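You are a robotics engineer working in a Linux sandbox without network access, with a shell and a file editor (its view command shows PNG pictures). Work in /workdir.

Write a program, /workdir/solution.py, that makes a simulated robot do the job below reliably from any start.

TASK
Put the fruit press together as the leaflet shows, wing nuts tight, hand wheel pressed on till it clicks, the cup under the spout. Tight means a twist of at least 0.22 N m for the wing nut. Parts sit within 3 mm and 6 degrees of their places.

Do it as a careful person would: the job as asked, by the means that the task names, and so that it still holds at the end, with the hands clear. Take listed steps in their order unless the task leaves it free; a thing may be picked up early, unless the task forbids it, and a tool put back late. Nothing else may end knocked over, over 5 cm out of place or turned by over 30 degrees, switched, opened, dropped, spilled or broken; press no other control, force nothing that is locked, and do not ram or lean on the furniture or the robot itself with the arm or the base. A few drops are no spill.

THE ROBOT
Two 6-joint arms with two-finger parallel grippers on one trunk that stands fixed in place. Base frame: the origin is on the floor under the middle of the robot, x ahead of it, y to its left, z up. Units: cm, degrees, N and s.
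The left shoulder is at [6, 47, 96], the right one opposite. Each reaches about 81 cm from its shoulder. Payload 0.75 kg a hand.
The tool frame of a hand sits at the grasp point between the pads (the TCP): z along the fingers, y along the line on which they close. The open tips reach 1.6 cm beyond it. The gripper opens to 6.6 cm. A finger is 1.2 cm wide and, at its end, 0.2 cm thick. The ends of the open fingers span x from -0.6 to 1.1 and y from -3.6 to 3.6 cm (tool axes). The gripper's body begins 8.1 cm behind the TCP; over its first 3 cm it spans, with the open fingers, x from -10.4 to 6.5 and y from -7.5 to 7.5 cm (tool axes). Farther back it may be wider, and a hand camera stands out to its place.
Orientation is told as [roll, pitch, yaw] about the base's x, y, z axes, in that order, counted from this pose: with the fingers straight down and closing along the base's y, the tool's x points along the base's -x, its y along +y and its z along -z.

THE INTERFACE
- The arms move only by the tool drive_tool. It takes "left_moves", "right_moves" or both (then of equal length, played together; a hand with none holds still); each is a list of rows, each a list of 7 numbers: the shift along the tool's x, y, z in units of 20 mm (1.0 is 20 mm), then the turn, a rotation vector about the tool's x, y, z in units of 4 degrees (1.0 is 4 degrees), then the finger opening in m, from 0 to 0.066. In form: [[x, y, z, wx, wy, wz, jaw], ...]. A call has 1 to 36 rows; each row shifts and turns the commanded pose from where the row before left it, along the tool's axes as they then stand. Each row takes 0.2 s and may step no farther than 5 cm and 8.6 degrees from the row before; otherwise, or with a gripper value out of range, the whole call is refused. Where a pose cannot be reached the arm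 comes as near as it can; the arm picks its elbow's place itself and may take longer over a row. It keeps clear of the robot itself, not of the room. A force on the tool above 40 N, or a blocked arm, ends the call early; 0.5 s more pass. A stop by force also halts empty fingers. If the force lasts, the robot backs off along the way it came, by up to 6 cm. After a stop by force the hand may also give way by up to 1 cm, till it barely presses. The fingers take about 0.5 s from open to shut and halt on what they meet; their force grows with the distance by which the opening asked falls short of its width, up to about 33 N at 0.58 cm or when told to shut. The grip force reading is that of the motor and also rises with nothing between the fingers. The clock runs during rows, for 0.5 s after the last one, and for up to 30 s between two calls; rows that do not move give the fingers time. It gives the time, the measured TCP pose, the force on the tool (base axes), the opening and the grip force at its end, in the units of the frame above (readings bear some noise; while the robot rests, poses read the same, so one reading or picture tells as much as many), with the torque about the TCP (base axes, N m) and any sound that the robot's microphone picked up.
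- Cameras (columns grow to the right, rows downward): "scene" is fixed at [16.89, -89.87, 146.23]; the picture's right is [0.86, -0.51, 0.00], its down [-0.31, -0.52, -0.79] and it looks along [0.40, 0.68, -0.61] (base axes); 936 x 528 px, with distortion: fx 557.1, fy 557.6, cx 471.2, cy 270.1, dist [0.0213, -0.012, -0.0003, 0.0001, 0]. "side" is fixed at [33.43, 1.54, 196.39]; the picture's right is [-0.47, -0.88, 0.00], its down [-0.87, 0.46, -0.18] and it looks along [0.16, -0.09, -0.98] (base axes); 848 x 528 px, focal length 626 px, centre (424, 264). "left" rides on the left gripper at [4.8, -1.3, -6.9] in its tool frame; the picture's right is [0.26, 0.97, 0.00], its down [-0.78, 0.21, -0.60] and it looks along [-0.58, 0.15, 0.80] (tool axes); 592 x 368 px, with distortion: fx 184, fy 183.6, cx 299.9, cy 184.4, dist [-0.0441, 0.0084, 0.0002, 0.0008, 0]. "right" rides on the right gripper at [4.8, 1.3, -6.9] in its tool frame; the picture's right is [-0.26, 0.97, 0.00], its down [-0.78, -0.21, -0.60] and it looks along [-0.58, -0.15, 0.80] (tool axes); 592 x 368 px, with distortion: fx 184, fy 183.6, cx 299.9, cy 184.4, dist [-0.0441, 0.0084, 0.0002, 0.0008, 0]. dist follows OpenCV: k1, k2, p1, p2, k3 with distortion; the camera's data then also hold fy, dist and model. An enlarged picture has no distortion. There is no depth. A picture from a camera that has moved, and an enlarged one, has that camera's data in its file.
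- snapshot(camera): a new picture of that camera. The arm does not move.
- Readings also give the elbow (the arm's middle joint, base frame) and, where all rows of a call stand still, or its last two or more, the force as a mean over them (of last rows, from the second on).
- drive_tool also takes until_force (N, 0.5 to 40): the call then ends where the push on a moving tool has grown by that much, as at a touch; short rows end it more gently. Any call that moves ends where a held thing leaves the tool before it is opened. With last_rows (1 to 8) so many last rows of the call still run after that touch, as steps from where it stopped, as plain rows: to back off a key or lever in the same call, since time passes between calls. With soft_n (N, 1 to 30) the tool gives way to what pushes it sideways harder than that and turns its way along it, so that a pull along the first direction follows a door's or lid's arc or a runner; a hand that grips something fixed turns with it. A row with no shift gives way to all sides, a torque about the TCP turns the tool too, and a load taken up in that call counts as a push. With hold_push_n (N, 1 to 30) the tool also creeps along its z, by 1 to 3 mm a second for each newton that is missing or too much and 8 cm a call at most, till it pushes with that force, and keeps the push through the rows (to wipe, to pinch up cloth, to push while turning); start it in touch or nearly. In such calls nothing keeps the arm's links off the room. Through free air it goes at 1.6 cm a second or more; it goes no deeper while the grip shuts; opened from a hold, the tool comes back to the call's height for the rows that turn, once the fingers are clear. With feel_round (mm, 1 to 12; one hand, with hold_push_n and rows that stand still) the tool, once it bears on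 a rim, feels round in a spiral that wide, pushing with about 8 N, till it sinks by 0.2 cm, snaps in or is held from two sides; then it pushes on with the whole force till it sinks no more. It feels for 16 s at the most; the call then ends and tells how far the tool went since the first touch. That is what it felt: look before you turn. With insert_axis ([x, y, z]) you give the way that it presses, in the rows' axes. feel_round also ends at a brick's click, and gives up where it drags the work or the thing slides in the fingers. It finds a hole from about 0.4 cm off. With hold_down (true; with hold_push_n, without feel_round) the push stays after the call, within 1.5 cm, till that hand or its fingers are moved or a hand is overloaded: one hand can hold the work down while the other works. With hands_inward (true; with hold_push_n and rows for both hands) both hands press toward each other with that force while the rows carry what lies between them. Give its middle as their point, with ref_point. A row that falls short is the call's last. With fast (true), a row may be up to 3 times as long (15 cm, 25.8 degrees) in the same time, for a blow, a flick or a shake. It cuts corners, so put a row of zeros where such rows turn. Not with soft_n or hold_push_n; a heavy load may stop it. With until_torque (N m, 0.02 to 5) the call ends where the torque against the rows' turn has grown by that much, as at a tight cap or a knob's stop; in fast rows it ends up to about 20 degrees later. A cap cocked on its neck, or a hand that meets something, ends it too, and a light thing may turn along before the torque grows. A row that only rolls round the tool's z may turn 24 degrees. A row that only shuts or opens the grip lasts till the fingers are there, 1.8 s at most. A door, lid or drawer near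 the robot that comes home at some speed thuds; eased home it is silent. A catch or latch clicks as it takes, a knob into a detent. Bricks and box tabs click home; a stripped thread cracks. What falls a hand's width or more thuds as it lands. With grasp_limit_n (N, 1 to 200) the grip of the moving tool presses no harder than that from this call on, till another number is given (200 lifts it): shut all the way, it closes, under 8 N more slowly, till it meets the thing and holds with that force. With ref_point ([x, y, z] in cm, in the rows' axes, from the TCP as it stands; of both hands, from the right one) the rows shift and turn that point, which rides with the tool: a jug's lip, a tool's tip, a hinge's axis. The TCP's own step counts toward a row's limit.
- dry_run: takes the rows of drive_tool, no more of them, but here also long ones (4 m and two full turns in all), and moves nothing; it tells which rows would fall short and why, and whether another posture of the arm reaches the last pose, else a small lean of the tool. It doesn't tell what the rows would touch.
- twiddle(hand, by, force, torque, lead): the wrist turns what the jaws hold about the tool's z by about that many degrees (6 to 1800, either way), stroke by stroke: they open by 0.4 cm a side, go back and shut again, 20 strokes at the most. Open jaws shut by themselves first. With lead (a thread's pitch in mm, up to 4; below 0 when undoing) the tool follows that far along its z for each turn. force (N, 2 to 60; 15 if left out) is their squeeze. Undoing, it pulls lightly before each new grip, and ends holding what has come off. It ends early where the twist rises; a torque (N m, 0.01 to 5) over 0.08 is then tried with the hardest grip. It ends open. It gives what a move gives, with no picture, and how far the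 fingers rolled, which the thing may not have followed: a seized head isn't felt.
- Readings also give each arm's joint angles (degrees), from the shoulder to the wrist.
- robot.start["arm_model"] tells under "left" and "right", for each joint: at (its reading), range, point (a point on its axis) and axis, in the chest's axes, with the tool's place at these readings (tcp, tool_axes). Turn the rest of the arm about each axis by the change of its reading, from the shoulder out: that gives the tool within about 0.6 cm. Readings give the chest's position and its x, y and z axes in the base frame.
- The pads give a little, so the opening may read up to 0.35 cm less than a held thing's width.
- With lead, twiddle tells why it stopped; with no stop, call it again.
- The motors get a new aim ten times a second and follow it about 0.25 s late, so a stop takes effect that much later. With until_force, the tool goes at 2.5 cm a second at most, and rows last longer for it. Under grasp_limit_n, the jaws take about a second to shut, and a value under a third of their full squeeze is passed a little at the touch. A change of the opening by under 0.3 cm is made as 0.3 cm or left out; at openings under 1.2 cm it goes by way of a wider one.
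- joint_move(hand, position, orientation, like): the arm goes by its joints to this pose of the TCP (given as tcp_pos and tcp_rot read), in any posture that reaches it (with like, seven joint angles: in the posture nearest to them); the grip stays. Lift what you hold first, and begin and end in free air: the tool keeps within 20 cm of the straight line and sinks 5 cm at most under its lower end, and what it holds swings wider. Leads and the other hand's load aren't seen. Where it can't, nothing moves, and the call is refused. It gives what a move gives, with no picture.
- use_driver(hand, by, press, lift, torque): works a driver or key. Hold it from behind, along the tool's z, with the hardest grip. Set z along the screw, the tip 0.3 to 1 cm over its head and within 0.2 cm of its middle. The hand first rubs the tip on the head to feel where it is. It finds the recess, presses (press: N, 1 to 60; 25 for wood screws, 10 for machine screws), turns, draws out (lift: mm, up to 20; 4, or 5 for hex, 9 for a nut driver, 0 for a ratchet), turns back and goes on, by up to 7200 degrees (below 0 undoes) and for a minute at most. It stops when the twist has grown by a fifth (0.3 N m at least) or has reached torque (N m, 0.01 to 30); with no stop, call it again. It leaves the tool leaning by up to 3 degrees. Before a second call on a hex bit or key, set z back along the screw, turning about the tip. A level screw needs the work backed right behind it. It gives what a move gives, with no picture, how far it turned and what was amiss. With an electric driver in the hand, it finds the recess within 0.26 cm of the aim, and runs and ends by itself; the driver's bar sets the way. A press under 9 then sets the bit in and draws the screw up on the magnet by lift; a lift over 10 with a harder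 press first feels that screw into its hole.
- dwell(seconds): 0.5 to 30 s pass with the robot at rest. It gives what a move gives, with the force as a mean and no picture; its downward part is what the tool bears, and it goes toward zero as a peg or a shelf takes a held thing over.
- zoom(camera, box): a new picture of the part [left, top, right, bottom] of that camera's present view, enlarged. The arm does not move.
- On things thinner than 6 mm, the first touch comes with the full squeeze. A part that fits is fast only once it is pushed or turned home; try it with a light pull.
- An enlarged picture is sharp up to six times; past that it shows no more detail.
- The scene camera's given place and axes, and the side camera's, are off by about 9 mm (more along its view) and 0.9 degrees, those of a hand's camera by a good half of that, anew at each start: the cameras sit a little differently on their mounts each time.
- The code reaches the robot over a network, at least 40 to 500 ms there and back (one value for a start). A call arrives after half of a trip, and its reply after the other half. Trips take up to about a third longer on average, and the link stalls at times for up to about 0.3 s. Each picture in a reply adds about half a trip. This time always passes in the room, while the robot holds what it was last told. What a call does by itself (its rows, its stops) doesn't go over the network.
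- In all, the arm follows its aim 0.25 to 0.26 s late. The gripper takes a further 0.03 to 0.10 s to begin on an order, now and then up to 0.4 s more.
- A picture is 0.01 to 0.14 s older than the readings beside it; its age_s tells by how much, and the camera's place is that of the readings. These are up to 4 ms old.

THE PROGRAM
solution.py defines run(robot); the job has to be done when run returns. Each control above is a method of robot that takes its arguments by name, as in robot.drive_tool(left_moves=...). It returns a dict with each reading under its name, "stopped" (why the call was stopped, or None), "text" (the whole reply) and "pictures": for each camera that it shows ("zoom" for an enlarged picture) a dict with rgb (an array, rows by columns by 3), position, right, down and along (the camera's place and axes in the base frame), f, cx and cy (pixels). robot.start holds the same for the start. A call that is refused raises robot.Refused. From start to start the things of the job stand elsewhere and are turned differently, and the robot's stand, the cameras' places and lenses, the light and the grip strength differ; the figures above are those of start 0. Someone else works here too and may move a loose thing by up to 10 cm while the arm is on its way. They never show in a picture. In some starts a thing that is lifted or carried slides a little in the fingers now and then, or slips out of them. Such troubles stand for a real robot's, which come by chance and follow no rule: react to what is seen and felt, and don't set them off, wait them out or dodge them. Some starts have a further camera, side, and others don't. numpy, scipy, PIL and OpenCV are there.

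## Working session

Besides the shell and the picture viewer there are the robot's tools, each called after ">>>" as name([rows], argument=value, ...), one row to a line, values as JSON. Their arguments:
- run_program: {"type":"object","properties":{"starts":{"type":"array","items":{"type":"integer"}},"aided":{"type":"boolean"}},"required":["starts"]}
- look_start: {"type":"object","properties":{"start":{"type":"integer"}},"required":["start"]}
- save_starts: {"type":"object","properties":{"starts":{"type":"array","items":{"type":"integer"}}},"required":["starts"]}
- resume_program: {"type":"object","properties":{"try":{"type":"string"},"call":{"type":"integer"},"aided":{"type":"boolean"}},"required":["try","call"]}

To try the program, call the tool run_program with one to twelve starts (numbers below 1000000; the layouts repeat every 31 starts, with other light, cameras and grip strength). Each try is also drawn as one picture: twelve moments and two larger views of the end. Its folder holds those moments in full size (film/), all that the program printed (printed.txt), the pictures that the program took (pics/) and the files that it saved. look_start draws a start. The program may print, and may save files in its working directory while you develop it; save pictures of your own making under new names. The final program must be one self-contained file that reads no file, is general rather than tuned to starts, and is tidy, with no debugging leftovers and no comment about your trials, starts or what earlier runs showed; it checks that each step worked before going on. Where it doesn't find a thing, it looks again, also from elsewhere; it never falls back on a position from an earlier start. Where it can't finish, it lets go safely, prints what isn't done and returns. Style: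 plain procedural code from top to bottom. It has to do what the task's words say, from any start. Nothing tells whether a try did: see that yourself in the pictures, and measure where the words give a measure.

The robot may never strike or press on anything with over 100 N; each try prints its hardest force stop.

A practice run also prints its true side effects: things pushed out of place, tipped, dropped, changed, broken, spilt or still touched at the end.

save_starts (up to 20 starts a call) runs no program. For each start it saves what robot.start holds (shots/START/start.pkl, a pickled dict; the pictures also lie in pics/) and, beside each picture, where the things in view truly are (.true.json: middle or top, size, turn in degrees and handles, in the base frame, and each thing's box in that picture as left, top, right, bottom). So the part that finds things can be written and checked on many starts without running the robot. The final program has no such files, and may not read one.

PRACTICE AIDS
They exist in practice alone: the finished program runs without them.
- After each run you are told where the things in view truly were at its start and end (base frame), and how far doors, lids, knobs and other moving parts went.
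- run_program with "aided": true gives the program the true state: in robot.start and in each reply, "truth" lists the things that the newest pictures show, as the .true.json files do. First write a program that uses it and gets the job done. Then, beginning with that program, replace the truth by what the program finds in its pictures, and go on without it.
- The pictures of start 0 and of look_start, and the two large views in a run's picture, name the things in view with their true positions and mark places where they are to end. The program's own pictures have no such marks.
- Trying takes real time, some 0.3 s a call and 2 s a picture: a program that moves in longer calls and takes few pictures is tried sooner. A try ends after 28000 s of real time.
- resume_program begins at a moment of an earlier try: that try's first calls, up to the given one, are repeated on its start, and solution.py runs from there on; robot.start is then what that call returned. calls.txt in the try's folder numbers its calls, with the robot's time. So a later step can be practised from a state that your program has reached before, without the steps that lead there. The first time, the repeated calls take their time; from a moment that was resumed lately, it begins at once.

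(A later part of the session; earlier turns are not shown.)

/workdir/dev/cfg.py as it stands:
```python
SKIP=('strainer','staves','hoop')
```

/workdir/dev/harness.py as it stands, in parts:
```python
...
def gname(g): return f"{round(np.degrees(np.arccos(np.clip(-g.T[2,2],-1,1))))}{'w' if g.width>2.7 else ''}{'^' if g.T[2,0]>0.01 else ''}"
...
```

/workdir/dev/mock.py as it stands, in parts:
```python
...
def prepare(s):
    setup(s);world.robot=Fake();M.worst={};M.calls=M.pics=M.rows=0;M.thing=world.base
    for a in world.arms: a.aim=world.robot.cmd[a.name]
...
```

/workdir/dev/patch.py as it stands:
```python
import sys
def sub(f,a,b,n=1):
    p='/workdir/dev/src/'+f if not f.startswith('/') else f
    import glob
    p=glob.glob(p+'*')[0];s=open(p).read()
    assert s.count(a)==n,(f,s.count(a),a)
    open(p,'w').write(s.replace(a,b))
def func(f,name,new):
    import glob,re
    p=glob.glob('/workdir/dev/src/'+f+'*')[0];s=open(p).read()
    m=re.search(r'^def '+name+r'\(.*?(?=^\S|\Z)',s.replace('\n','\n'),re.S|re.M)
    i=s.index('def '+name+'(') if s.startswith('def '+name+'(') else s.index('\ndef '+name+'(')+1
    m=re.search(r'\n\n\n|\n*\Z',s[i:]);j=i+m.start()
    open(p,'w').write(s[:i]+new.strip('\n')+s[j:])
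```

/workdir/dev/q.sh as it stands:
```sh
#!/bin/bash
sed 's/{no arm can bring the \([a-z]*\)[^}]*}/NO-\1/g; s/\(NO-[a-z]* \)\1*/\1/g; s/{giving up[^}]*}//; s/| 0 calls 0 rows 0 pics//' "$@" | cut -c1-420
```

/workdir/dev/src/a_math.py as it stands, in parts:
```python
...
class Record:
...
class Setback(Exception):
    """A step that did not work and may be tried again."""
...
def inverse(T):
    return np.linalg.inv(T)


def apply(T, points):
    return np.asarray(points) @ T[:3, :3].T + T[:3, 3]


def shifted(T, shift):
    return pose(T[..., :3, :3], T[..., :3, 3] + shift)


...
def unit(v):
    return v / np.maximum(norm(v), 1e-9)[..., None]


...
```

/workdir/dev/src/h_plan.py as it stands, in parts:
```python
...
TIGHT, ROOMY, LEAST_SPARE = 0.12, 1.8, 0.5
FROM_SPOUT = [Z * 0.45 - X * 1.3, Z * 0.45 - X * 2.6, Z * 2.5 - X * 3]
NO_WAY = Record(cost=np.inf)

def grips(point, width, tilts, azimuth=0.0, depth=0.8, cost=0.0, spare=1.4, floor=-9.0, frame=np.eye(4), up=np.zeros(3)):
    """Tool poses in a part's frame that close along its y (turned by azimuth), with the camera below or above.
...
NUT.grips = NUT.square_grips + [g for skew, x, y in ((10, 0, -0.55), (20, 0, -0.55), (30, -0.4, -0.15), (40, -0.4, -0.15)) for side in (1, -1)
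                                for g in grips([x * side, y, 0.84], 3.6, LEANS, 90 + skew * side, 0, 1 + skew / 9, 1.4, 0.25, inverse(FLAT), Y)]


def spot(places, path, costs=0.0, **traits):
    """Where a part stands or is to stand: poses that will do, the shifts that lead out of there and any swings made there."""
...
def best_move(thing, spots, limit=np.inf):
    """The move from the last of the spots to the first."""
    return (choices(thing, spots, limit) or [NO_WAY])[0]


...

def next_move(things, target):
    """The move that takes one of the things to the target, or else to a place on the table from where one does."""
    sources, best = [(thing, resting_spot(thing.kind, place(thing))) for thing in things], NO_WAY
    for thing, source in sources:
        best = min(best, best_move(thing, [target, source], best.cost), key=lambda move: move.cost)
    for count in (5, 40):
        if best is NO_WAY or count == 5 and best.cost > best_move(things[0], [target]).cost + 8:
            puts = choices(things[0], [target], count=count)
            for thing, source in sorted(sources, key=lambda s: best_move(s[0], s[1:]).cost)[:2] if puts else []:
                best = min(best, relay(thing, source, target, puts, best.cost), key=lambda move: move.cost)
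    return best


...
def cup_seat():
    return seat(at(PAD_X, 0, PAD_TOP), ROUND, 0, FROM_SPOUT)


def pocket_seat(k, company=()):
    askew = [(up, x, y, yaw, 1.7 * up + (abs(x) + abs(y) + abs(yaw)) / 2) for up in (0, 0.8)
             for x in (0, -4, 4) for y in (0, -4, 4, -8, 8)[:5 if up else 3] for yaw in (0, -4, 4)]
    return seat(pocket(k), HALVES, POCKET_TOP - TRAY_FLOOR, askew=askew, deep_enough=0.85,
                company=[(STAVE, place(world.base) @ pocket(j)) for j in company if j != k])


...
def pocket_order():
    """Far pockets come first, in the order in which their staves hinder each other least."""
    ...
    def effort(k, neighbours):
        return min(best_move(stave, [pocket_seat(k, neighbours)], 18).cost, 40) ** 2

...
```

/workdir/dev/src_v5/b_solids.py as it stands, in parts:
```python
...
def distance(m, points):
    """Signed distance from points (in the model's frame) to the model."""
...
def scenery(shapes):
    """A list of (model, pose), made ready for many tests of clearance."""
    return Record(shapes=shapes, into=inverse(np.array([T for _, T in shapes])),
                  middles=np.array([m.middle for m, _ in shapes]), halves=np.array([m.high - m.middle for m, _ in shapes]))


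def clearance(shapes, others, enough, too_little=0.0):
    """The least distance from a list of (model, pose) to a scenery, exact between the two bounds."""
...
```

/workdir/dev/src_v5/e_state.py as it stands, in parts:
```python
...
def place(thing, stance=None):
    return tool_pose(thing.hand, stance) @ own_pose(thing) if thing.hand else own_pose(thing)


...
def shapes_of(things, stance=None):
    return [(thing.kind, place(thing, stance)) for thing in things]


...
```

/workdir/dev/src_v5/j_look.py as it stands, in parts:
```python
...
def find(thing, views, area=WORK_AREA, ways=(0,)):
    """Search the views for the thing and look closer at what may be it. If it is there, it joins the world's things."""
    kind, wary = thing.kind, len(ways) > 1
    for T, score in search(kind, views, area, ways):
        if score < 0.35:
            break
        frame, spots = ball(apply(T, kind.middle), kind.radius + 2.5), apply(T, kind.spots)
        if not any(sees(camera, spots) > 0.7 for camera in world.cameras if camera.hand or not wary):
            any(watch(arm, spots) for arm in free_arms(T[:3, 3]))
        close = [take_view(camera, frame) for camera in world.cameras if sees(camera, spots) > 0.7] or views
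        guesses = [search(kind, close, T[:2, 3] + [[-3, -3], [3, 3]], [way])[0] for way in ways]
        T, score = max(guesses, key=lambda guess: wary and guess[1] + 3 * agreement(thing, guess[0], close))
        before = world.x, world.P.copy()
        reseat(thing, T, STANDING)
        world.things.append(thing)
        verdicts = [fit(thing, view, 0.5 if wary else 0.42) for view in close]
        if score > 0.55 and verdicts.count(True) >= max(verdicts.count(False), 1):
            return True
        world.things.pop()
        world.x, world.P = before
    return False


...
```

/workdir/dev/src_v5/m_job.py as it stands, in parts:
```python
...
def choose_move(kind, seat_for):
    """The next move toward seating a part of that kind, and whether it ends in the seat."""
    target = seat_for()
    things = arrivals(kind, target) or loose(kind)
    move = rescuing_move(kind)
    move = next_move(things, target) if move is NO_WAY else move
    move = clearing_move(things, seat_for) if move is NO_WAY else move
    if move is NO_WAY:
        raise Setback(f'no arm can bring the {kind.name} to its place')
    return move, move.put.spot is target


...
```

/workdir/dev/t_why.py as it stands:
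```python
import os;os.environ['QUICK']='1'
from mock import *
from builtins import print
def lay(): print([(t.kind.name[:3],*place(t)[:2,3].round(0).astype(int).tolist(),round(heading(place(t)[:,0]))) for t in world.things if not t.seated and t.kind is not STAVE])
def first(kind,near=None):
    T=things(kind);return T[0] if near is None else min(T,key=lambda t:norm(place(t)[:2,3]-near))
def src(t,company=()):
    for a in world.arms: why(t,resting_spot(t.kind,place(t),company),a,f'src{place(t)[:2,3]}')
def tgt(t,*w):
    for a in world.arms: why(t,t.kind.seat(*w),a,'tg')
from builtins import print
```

```bash
cd /workdir/dev; cat mock.py; cat t_pick.py
```

```text
# offline test of the whole job: ideal arms, stubbed vision, collision audit of every row
from t_plan import *
import dbg,traceback,importlib
G=vars(dbg);src={}
for f in ('l_fasten','m_job'): exec(compile(open(f'/workdir/dev/src/{f}.py').read(),f'/workdir/dev/src/{f}.py','exec'),G)
M=Record(width={},out=[],worst={},calls=0,pics=0,label='',rows=0)
def note(s): print(s,end=' ',flush=True)
class Fake:
    class Refused(Exception): pass
    def __init__(s): s.cmd={a.name:a.q+sag_and_friction(a,a.q)[0] for a in world.arms};s.q={a.name:a.q.copy() for a in world.arms};s.gap={'left':6.6,'right':6.6}
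    def go(s,a,aim):
        s.cmd[a.name]=aim;sag,fr=sag_and_friction(a,s.q[a.name]);s.q[a.name]=np.clip(s.q[a.name],aim-sag-fr,aim-sag+fr);M.rows+=1
        if AUDIT: audit(a,s.q[a.name],s.gap[a.name])
    def reply(s,text=''):
        M.calls+=1;r=dict(t=0,stopped=None,text=text)
        for a in world.arms:
            q=s.q[a.name];T=forward(a,q)
            r.update({a.name+'_joint angles':np.insert(q*a.mirror,2,0),a.name+'_tcp_pos':T[:3,3],a.name+'_tcp_rot':Rotation.from_matrix(T[:3,:3]@FINGERS_DOWN).as_euler('xyz',degrees=True),
                      a.name+'_finger_gap':s.gap[a.name],a.name+'_ft_torque':[0,0,M.twist()],a.name+'_ft_force':[0,0,0]})
        return r
    def drive_tool(s,**k):
        a=next(a for a in world.arms if a.name+'_moves' in k);rows=np.array(k[a.name+'_moves']);T=forward(a,s.cmd[a.name])
        if not 1<=len(rows)<=36 or norm(rows[:,:3]).max()*2>5 or norm(rows[:,3:6]).max()*4>8.6 or not np.isfinite(rows).all():
            note(f'REFUSED[{len(rows)} {norm(rows[:,:3]).max()*2:.1f} {norm(rows[:,3:6]).max()*4:.1f} {sys._getframe(3).f_code.co_name}/{sys._getframe(4).f_code.co_name}]');raise s.Refused
        for r in rows:
            T=T@pose(rot(r[3:6]*4),r[:3]*2);s.gap[a.name]=r[6]*100 if r[6]>0 else M.width[a.name]
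            s.go(a,backward(a,T,s.cmd[a.name]))
        return s.reply('snap')
    def joint_move(s,hand,position,orientation,like):
        a=next(a for a in world.arms if a.name==hand);s.go(a,np.delete(like,2)*a.mirror);return s.reply()
M.twist=lambda:0.0
AUDIT=True
def audit(a,q,gap_):
    if M.label in('tighten','press_home','start_thread') and M.rows%5: return
    sh=arm_shapes(a,q,gap_)[:5]
    o=other_arm(a);T=[t for t in world.things if t is not a.held and not (t is M.thing and M.label in ('grasp','carry','draw_out','deliver','tighten','let_go'))]
    O=shapes_of(T)+room()+arm_shapes(o,o.q,o.opening);names=[t.kind.name for t in T]+['table','wall','trunk']+['other']*7
    if a.held and M.label not in('let_go','thread_in','lower','grasp','draw_out','press_home','start_thread'): sh.append((a.held.kind,tool_at(a,q)@own_pose(a.held)))
    if clearance(sh,scenery(O),0.1)<-0.12:
        d,n=min((clearance([x],scenery([y]),1),(NAMES+['held'])[i]+'/'+names[j]) for i,x in enumerate(sh) for j,y in enumerate(O))
        f=sys._getframe(3);st=[]
        while f and len(st)<7: st.append(f.f_code.co_name);f=f.f_back
        key=M.thing.kind.name[:3]+':'+n+'@'+'<'.join([x for x in st if x not in('drive','follow','call','w')][:2])
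        M.worst[key]=min(M.worst.get(key,0),d)
def wrap_(name,before=None,after=None):
    f=G[name]
    def w(*a,**k):
        old,M.label=M.label,name
        if before: before(*a,**k)
        try: r=f(*a,**k)
        finally: M.label=old
        return after(r,*a,**k) if after else r
    G[name]=w
def bf(m): M.width[m.arm.name]=m.grip.width-0.15;M.thing=m.thing
wrap_('grasp',bf);wrap_('draw_out');wrap_('carry')
for n in('let_go','thread_in','press_home','deliver'): wrap_(n)
def lower(m): G['glide'](m.arm,tool_for(m,-Z*(0.2+goal_of(m)[2,3]-goal_of(m,home=True)[2,3])));return True
G['lower']=lower;wrap_('lower')
_st=G['start_thread']
def start_thread(m,side):
    g=G['glide'];n=[0]
    def once(*a,**k):
        n[0]+=1
        if n[0]==1: g(*a,**k)
    G['glide']=once
    try: return _st(m,side)
    finally: G['glide']=g
G['start_thread']=start_thread;wrap_('start_thread')
def bt(arm,nut,side):
    n=[0];M.width[arm.name]=0.9;M.thing=nut;note(f'sw{np.ptp(swing_range(arm,side)):.0f}')
    def tw(): n[0]+=1;return 0.0 if n[0]<25 else 1.0
    M.twist=tw
def at_(r,*a): M.twist=lambda:0.0
wrap_('tighten',bt,at_)
def nm(r,kind,*a):
    m,last=r
    if not last or m.cost>10: note(f'{m.thing.kind.name[:3]}:{m.arm.name[0]}{gname(m.grip)}:{m.cost:.0f}'+'>'*(not last)+'!'*(kind is not m.thing.kind))
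    return r
wrap_('choose_move',after=nm)
def tv(c,p=None): M.pics+=1;return Record(camera=c)
import warnings;warnings.simplefilter("ignore")
G.update(TO_TABLE=0.3,turn_nut=lambda *a:0,widest_doubt=lambda m:X*(0.1 if os.environ.get('HELP') else 0.01),take_view=tv,fit=lambda t,v,l=0:True,measure=lambda t,v:None,survey=lambda:None,set_up=lambda r:None,print=lambda s:note('{'+s.replace('trying again: ','')+' '+M.thing.kind.name+'@'+'>'.join(f.name for f in traceback.extract_tb(sys.exc_info()[2]) if f.name not in('w','install','<lambda>','run'))+'}'))
if os.environ.get('QUICK'):
    def f_(m): pass
    def d_(m,last): M.thing=m.thing;reseat(m.thing,goal_of(m,home=True),STANDING)
    G.update(carry=d_,park=lambda a:0,inspect=lambda *a:0,tighten=lambda *a:0,check_table=lambda:0)
G['SETBACKS']=1 if os.environ.get('QUICK') else 2
def prepare(s):
    setup(s);world.robot=Fake();M.worst={};M.calls=M.pics=M.rows=0;M.thing=world.base
    for a in world.arms: a.aim=world.robot.cmd[a.name]
if os.environ.get('SKIP'): G['STEPS']=[s for s in G['STEPS'] if not any(x in s[0] for x in os.environ['SKIP'].split(','))]
if __name__=='__main__':
  for s in map(int,sys.argv[1:]):
    prepare(s);t0=time.process_time();print(s,place(world.base)[:2,3],end=' ')
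    try: G['run'](world.robot)
    except Exception: traceback.print_exc(limit=-4)
    print(f'| {M.calls} calls {M.rows} rows {M.pics} pics',round(time.process_time()-t0),'s',{k:round(float(v),1) for k,v in M.worst.items()} or '',flush=True)
from t_why import *
for s in map(int,sys.argv[1:]):
    prepare(s);out=[];B=place(world.base)
    for t in world.things:
        if t.kind in (SLEEVE,NUT,WHEEL,CUP,HOOP,YOKE,STRAINER):
            c=[best_move(t,[resting_spot(t.kind,place(t),co)]).cost for co in ([],[(BUILT,B)])]
            if max(c)>7:
                d=[x for x in (0.25,0.5,0.75) if c[0]==np.inf and best_move(t,[resting_spot(t.kind,place(t),daring=x)]).cost<np.inf][:1]
                out.append(f'{t.kind.name}{(place(t)-B)[:2,3].round(1)}y{heading(place(t)[:3,0]):.0f} {c[0]:.0f}/{c[1]:.0f}{d or ""}')
    print(s,B[:2,3],*out,flush=True)
```

```bash
cd /workdir; ls runs/050_start35 | head -30; grep -l "LOSE rack" runs/*/log.txt; grep -h "LOSE" runs/04[4-9]*/log.txt runs/050*/log.txt | awk '{print $3}' | sort | uniq -c; df -h /workdir | tail -1; du -sh runs
```

```text
bad
calls.txt
ck_120.pkl
ck_198.pkl
ck_269.pkl
ck_398.pkl
ck_463.pkl
ck_47.pkl
ck_84.pkl
film
film.png
log.txt
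pics
printed.txt
readings.txt
rec
solution.py
views.pkl
     14 nut
      4 sleeve
     11 stave
      1 strainer
      3 yoke
/dev/vda        252G  9.6G   72G  12% /
7.8G	runs
```

```bash
cd /workdir; for r in runs/049*; do echo "$r: $(grep -c CHECKPOINT $r/log.txt) ck; $(grep -h SAY $r/log.txt | sed 's/.*SAY //; s/trying again: //' | cut -c1-60 | uniq -c | tr -s ' ' | tr '\n' ';' | cut -c1-600)"; done
```

```text
runs/049_start63: 19 ck;  3 the arm met something on its way; 1 the robot refused a move; 1 the nut slipped out of the fingers; 1 no arm can bring the nut to its place; 4 no nut was found; 1 giving up: the nut could not be put in its place; not done: ;
runs/049_start64: 10 ck;  7 the robot refused a move; 1 giving up: the stave could not be put in its place; not done;
runs/049_start65: 17 ck;  1 the nut slipped out of the fingers; 1 the robot refused a move; 1 the nut slipped out of the fingers; 4 the robot refused a move; 1 giving up: the nut could not be put in its place; not done: ;
runs/049_start68: 11 ck;  2 the robot refused a move; 1 the arm met something on its way; 7 the robot refused a move; 1 giving up: the stave could not be put in its place; not done;
runs/049_start71: 1 ck;  7 the robot refused a move; 1 giving up: the strainer could not be put in its place; not d;
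runs/049_start72: 4 ck;  7 the robot refused a move; 1 giving up: the stave could not be put in its place; not done;
runs/049_start74: 18 ck;  1 the robot refused a move; 2 the fingers missed the nut; 6 the arm met something on its way; 1 giving up: a wing nut could not be tightened; not done: the ;
runs/049_start79: 4 ck;  1 the arm met something on its way; 1 the sleeve is not where it was; 8 the robot refused a move; 1 the stave did not go in; 2 the robot refused a move; 1 the stave is not where it was put; 3 the robot refused a move; 1 giving up: the stave could not be put in its place; not done;
runs/049_start82: 11 ck;  3 the sleeve is not where it was; 7 the robot refused a move; 1 giving up: the stave could not be put in its place; not done;
runs/049_start84: 3 ck;  4 the robot refused a move; 1 the stave did not go in; 2 the robot refused a move; 1 giving up: the stave could not be put in its place; not done;
runs/049_start88: 4 ck;  12 the robot refused a move; 1 giving up: the stave could not be put in its place; not done;
```

```bash
cd /workdir/dev; cp -r src src_v6; cat > p12.py <<'EOF'
from patch import *
sub('h_', "FROM_SPOUT = [Z * 0.45 - X * 1.3, Z * 0.45 - X * 2.6, Z * 2.5 - X * 3]\n", "")
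func('h_', 'resting_spot', '''
def slide_out(way):
    return [Z * 0.45 + way / 2, Z * 0.45 + way, Z * 2.5 + way * 1.15]


def way_up(kind, T):
    """Shifts that lift a part off the table: straight up, or first out from under the press."""
    press, outward = scenery(shapes_of([world.base])), unit((apply(T, kind.middle) - place(world.base)[:3, 3]) * [1, 1, 0])
    paths = [[Z * 1.2, Z * 3.2], slide_out(outward * 2.6), slide_out(outward * 4.5)]
    free = [clearance([(kind, shifted(T, path[-1] + Z * z)) for z in (0, 1, 2)], press, 0.3) > 0.2 for path in paths]
    return paths[np.argmax(free)]


def resting_spot(kind, T, company=(), daring=0.0):
    racks = [rack for rack in world.things if rack.kind is RACK and distance(RACK, apply(inverse(place(rack)), [apply(T, kind.middle) - Z * 4.3]))[0] < 0.7]
    traits = dict(anchor=racks[0], rim=RACK_DEPTH, deep_enough=0.85) if racks and kind is STAVE else {}
    path = way_up(kind, T) if T[2, 3] < TABLE + 4 else [Z * 1.2, Z * 3.2]
    return spot([T @ S for S in kind.alike], path, company=list(company), daring=daring, **traits)
''')
sub('h_', "ROUND, 0, FROM_SPOUT)", "ROUND, 0, slide_out(-X * 2.6))")
sub('h_', """                                for g in grips([x * side, y, 0.84], 3.6, LEANS, 90 + skew * side, 0, 1 + skew / 9, 1.4, 0.25, inverse(FLAT), Y)]
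""", """                                for g in grips([x * side, y, 0.84], 3.6, LEANS, 90 + skew * side, 0, 1 + skew / 9, 1.4, 0.25, inverse(FLAT), Y)]
NUT.grips += grips([0, 0.35, 0.84], 1.3, LEANS, 0, 0, 4, 1.8, 0.25, inverse(FLAT), Y)
""")
sub('h_', """def next_move(things, target):""", """def next_move(things, target, daring=0.0):""")
sub('h_', """resting_spot(thing.kind, place(thing))) for thing in things], NO_WAY""", """resting_spot(thing.kind, place(thing), daring=daring)) for thing in things], NO_WAY""")
sub('m_', """    if move is NO_WAY:
        raise Setback(f'no arm""", """    for daring in (0.25, 0.5, 0.75):
        move = next_move(things, target, daring) if move is NO_WAY else move
    if move is NO_WAY:
        raise Setback(f'no arm""")
sub('j_', """        verdicts = [fit(thing, view, 0.5 if wary else 0.42) for view in close]
        if score > 0.55 and verdicts.count(True) >= max(verdicts.count(False), 1):
            return True
""", """        verdicts = [fit(thing, view, (0.6 if view.camera.hand else 0.5) if wary else 0.42) for view in close]
        if score > 0.55 and verdicts.count(True) >= max(verdicts.count(False), 1) and clearance(shapes_of([thing]), others, 0, -0.5) > -0.5:
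            return True
""")
sub('j_', """    kind, wary = thing.kind, len(ways) > 1
""", """    kind, wary, others = thing.kind, len(ways) > 1, scenery(shapes_of(world.things))
""")
EOF
python p12.py; (QUICK=1 timeout 550 python mock.py 0 7 10 12 13 > /tmp/a.txt 2>&1 &) ; QUICK=1 timeout 550 python mock.py 16 19 21 17 26 > /tmp/b.txt 2>&1; sleep 5; ./q.sh /tmp/a.txt /tmp/b.txt
```

```text
0 [ 60. -10.] str:l12:5> sta:r82w:11 sta:r24^:13 sta:l0:7> sta:l24w:7> sta:l12w:9> NO-nut   160 s 
7 [65.  5.] sta:l82w:16 sta:l74w:12 sta:l74:17 sta:l66w:11 cup:l33w:6>! hoo:r32:18> nut:r90w:11> whe:r0:7>  98 s 
10 [55.  5.] sle:l54:20>! sta:l74w:11 nut:r62w:11> 
16 [50. -5.] nut:r90w:10> nut:r90:16>  192 s 
19 [65.  0.] str:l0:14> str:r58^:10 sta:l74w:29 sta:r74:18 NO-stave   56 s 
21 [ 45. -10.] nut:r90:16>  182 s 
17 [60.  5.] sta:l66w:12 sta:l74:16 sta:l50w:10 hoo:r48:10  90 s 
```

```bash
cd /workdir/dev; cat /tmp/a.txt | ./q.sh | tail -3; cat t_pock.py; cat t_plan.py; cat > t_far.py <<'EOF'
from t_why import *
for s in map(int,sys.argv[1:]):
    prepare(s);st=Record(kind=STAVE)
    print(s,pocket_order())
    for k in (0,9,1,8):
        for nb in ((),((k+1)%10,),((k-1)%10,),((k+1)%10,(k-1)%10)):
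            m=best_move(st,[pocket_seat(k,nb)])
            print(' ',k,nb,'-' if m is NO_WAY else f'{m.arm.name} {gname(m.grip)} gc{m.grip.cost:.1f} {m.cost:.1f} q{m.put.q.round(0)} askew{m.put.spot.costs[m.put.index]:.1f} w{m.grip.width}')
EOF
timeout 500 python t_far.py 19 7
```

```text
0 [ 60. -10.] str:l12:5> sta:r82w:11 sta:r24^:13 sta:l0:7> sta:l24w:7> sta:l12w:9> NO-nut   160 s 
7 [65.  5.] sta:l82w:16 sta:l74w:12 sta:l74:17 sta:l66w:11 cup:l33w:6>! hoo:r32:18> nut:r90w:11> whe:r0:7>  98 s 
10 [55.  5.] sle:l54:20>! sta:l74w:11 nut:r62w:11> 
from t_plan import *
def nm(m):
    if m is NO_WAY: return '-'
    g=m.grip;y=g.T[:3,1];sk=wrap(heading(y),90)
    return f"{m.arm.name[0]}{gname(g)}{'/%.0f'%sk if abs(sk)>1 else ''}{'e%.1f'%g.cost if g.cost-abs(np.degrees(np.arccos(-g.T[2,2])))/45>0.9 else ''}:{m.cost:.0f}" + (f"a{m.put.spot.costs[m.put.index]:.0f}" if m.put.spot.costs[m.put.index] else '')
ALL=list(STAVE.grips);SQ=[g for g in ALL if abs(wrap(heading(g.T[:3,1]),90))<1]
for s in map(int,sys.argv[1:]):
    setup(s);world.things=[t for t in world.things if t.kind in (BASE,LEAFLET)];st=Record(kind=STAVE)
    print(s,place(world.base)[:2,3])
    for name,G_ in (('all',ALL),('sq ',SQ)):
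        STAVE.grips=G_
        print('  ',name,*[f'{k}:'+nm(best_move(st,[pocket_seat(k)],25)) for k in (0,9,1,8,2,7)],flush=True)
from dbg import *
L={**pickle.load(open('/workdir/dev/lay_a.pkl','rb')),**pickle.load(open('/workdir/dev/lay_b.pkl','rb'))}
K={k.name:k for k in (BASE,LEAFLET,RACK,STAVE,STRAINER,HOOP,SLEEVE,YOKE,NUT,WHEEL,CUP)}
def setup(s):
    set_up(Record(start=pickle.load(open(f'/workdir/shots/{s}/start.pkl','rb'))))
    B=[T for n,T in L[s] if n=='base'][0]
    for n,T in L[s]:
        if n=='leaflet': T=at(B[0,3]+21,B[1,3],74)
        if n=='base': T=at(*(np.round(B[:2,3]/5)*5),74)
        world.things.append(new_thing(K[n],T,STANDING))
        if n=='base': world.base=world.things[-1]
    for a in world.arms: a.q=PARK.copy()
def install(kind,seat_for):
    out=[];t0=time.process_time()
    for i in range(4):
        target=seat_for()
        try: m=next_move(loose(kind),target)
        except Setback: out.append('NONE');m=Record(thing=loose(kind)[0],arm=None);reseat(m.thing,target.homes[0],STANDING);break
        out.append(f'{m.arm.name[0]}{gname(m.grip)}:{m.cost:.0f}');reseat(m.thing,goal_of(m,home=True),STANDING)
        if m.put.spot is target: break
    m.thing.seated=True;dt=time.process_time()-t0
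    if len(out)>1 or out[0]=='NONE' or m.cost>10 or dt>15: print(kind.name[:3],'+'.join(out),f'({dt:.0f}s)'*(dt>15),end=' ',flush=True)
    return m
def tighten(arm,nut,side): print(f'sw{np.ptp(swing_range(arm,side)):.0f}' if arm else '',end=' ')
import dbg;dbg.install=install;dbg.tighten=tighten
if __name__=='__main__':
  for s in map(int,sys.argv[1:]):
    setup(s);t0=time.process_time();print(s,place(world.base)[:2,3],end=' ')
    for n,f in STEPS: f()
    print(round(time.process_time()-t0),'s',flush=True)
19 (0, 8, 9, 1, 2, 7, 3, 6, 4, 5)
  0 () left 74w gc14.5 28.6 q[-42.  68.  42. -73. -29.  61.] askew9.4 w2.85
  0 (1,) -
  0 (9,) left 74w gc14.5 28.6 q[-42.  68.  42. -73. -29.  61.] askew9.4 w2.85
  0 (1, 9) -
  9 () right 74w gc14.5 28.6 q[ 42.  68.  42.  73. -29. -61.] askew9.4 w2.85
  9 (0,) right 74w gc14.5 28.6 q[ 42.  68.  42.  73. -29. -61.] askew9.4 w2.85
  9 (8,) -
  9 (0, 8) -
  1 () left 82 gc4.3 15.5 q[-36.  57.  69.  -9. -32.  11.] askew6.0 w1.0
  1 (2,) -
  1 (0,) left 82 gc4.3 15.5 q[-36.  57.  69.  -9. -32.  11.] askew6.0 w1.0
  1 (2, 0) -
  8 () right 82 gc4.3 15.5 q[ 36.  57.  69.   9. -32. -11.] askew6.0 w1.0
  8 (9,) right 82 gc4.3 15.5 q[ 36.  57.  69.   9. -32. -11.] askew6.0 w1.0
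  8 (7,) -
  8 (9, 7) -
7 (0, 9, 1, 8, 2, 7, 3, 6, 4, 5)
  0 () left 82w gc14.7 15.7 q[-40.  65.  48. -68. -34.  59.] askew0.0 w2.85
  0 (1,) left 66w gc14.3 30.7 q[-41.  66.  33.  60.  33. -60.] askew9.4 w2.85
  0 (9,) left 82w gc14.7 19.5 q[-40.  64.  52. -61. -35.  49.] askew2.0 w2.85
  0 (1, 9) -
  9 () left 82w gc3.0 5.3 q[-40.  67.  44. -62. -25.  56.] askew0.0 w2.8
  9 (0,) left 74w gc3.4 11.4 q[-41.  66.  45. -73. -25.  70.] askew4.0 w2.8
  9 (8,) left 74w gc2.8 13.7 q[-41.  65.  45. -75. -26.  64.] askew6.0 w2.8
  9 (0, 8) -
  1 () left 82 gc4.3 15.5 q[-32.  53.  79.   0. -38.   4.] askew6.0 w1.0
  1 (2,) -
  1 (0,) left 82 gc4.3 15.5 q[-32.  53.  79.   0. -38.   4.] askew6.0 w1.0
  1 (2, 0) -
  8 () left 82w gc3.0 5.5 q[-31.  68.  43.  64. -26. -58.] askew0.0 w2.8
  8 (9,) left 66w gc2.7 11.2 q[-33.  63.  39. -53.  20.  67.] askew5.4 w2.8
  8 (7,) left 82w gc3.2 13.2 q[-30.  69.  42.  66. -27. -64.] askew2.0 w2.8
  8 (9, 7) -
```

```bash
cd /workdir/dev; python - <<'EOF'
from patch import *
sub('h_', "[pocket_seat(k, neighbours)], 18).cost, 40) ** 2", "[pocket_seat(k, neighbours)], 32).cost, 60) ** 2")
EOF
echo "" > cfg.py; grep -h CHECKPOINT ../runs/049_start63/log.txt ../runs/050_start35/log.txt | tail -12; (QUICK=1 timeout 550 python mock.py 19 > /tmp/a.txt 2>&1 &) ; timeout 550 python mock.py 5 > /tmp/b.txt 2>&1; ./q.sh /tmp/a.txt /tmp/b.txt
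```

```text
[647] == CHECKPOINT 15 install real 2047 cpu 177 mem 333
[691] == CHECKPOINT 16 install real 2131 cpu 180 mem 333
[732] == CHECKPOINT 17 install real 2223 cpu 182 mem 333
[769] == CHECKPOINT 18 install real 2298 cpu 185 mem 333
[952] == CHECKPOINT 22 tighten real 2781 cpu 189 mem 333
[47] == CHECKPOINT 1 survey real 386 cpu 78 mem 336
[84] == CHECKPOINT 2 install real 490 cpu 81 mem 336
[120] == CHECKPOINT 3 install real 585 cpu 83 mem 336
[198] == CHECKPOINT 4 install real 839 cpu 90 mem 336
[269] == CHECKPOINT 5 install real 1058 cpu 118 mem 336
[398] == CHECKPOINT 6 tighten real 1515 cpu 121 mem 336
[463] == CHECKPOINT 7 install real 1691 cpu 134 mem 336
19 [65.  0.] str:l0:14> str:r58^:10 sta:l74w:29 sta:r74w:29 sta:l82:17 sta:r82:17 sta:l58:13 hoo:r48:11  80 s 
5 [50. -5.] sw130 nut:l90w^:10> sw124 | 494 calls 3497 rows 220 pics 140 s {'nut:fing/table@glide<lower': -0.3, 'nut:fing/table@rest<let_go': -0.3, 'nut:fing/table@set_jaws<let_go': -0.3}
```

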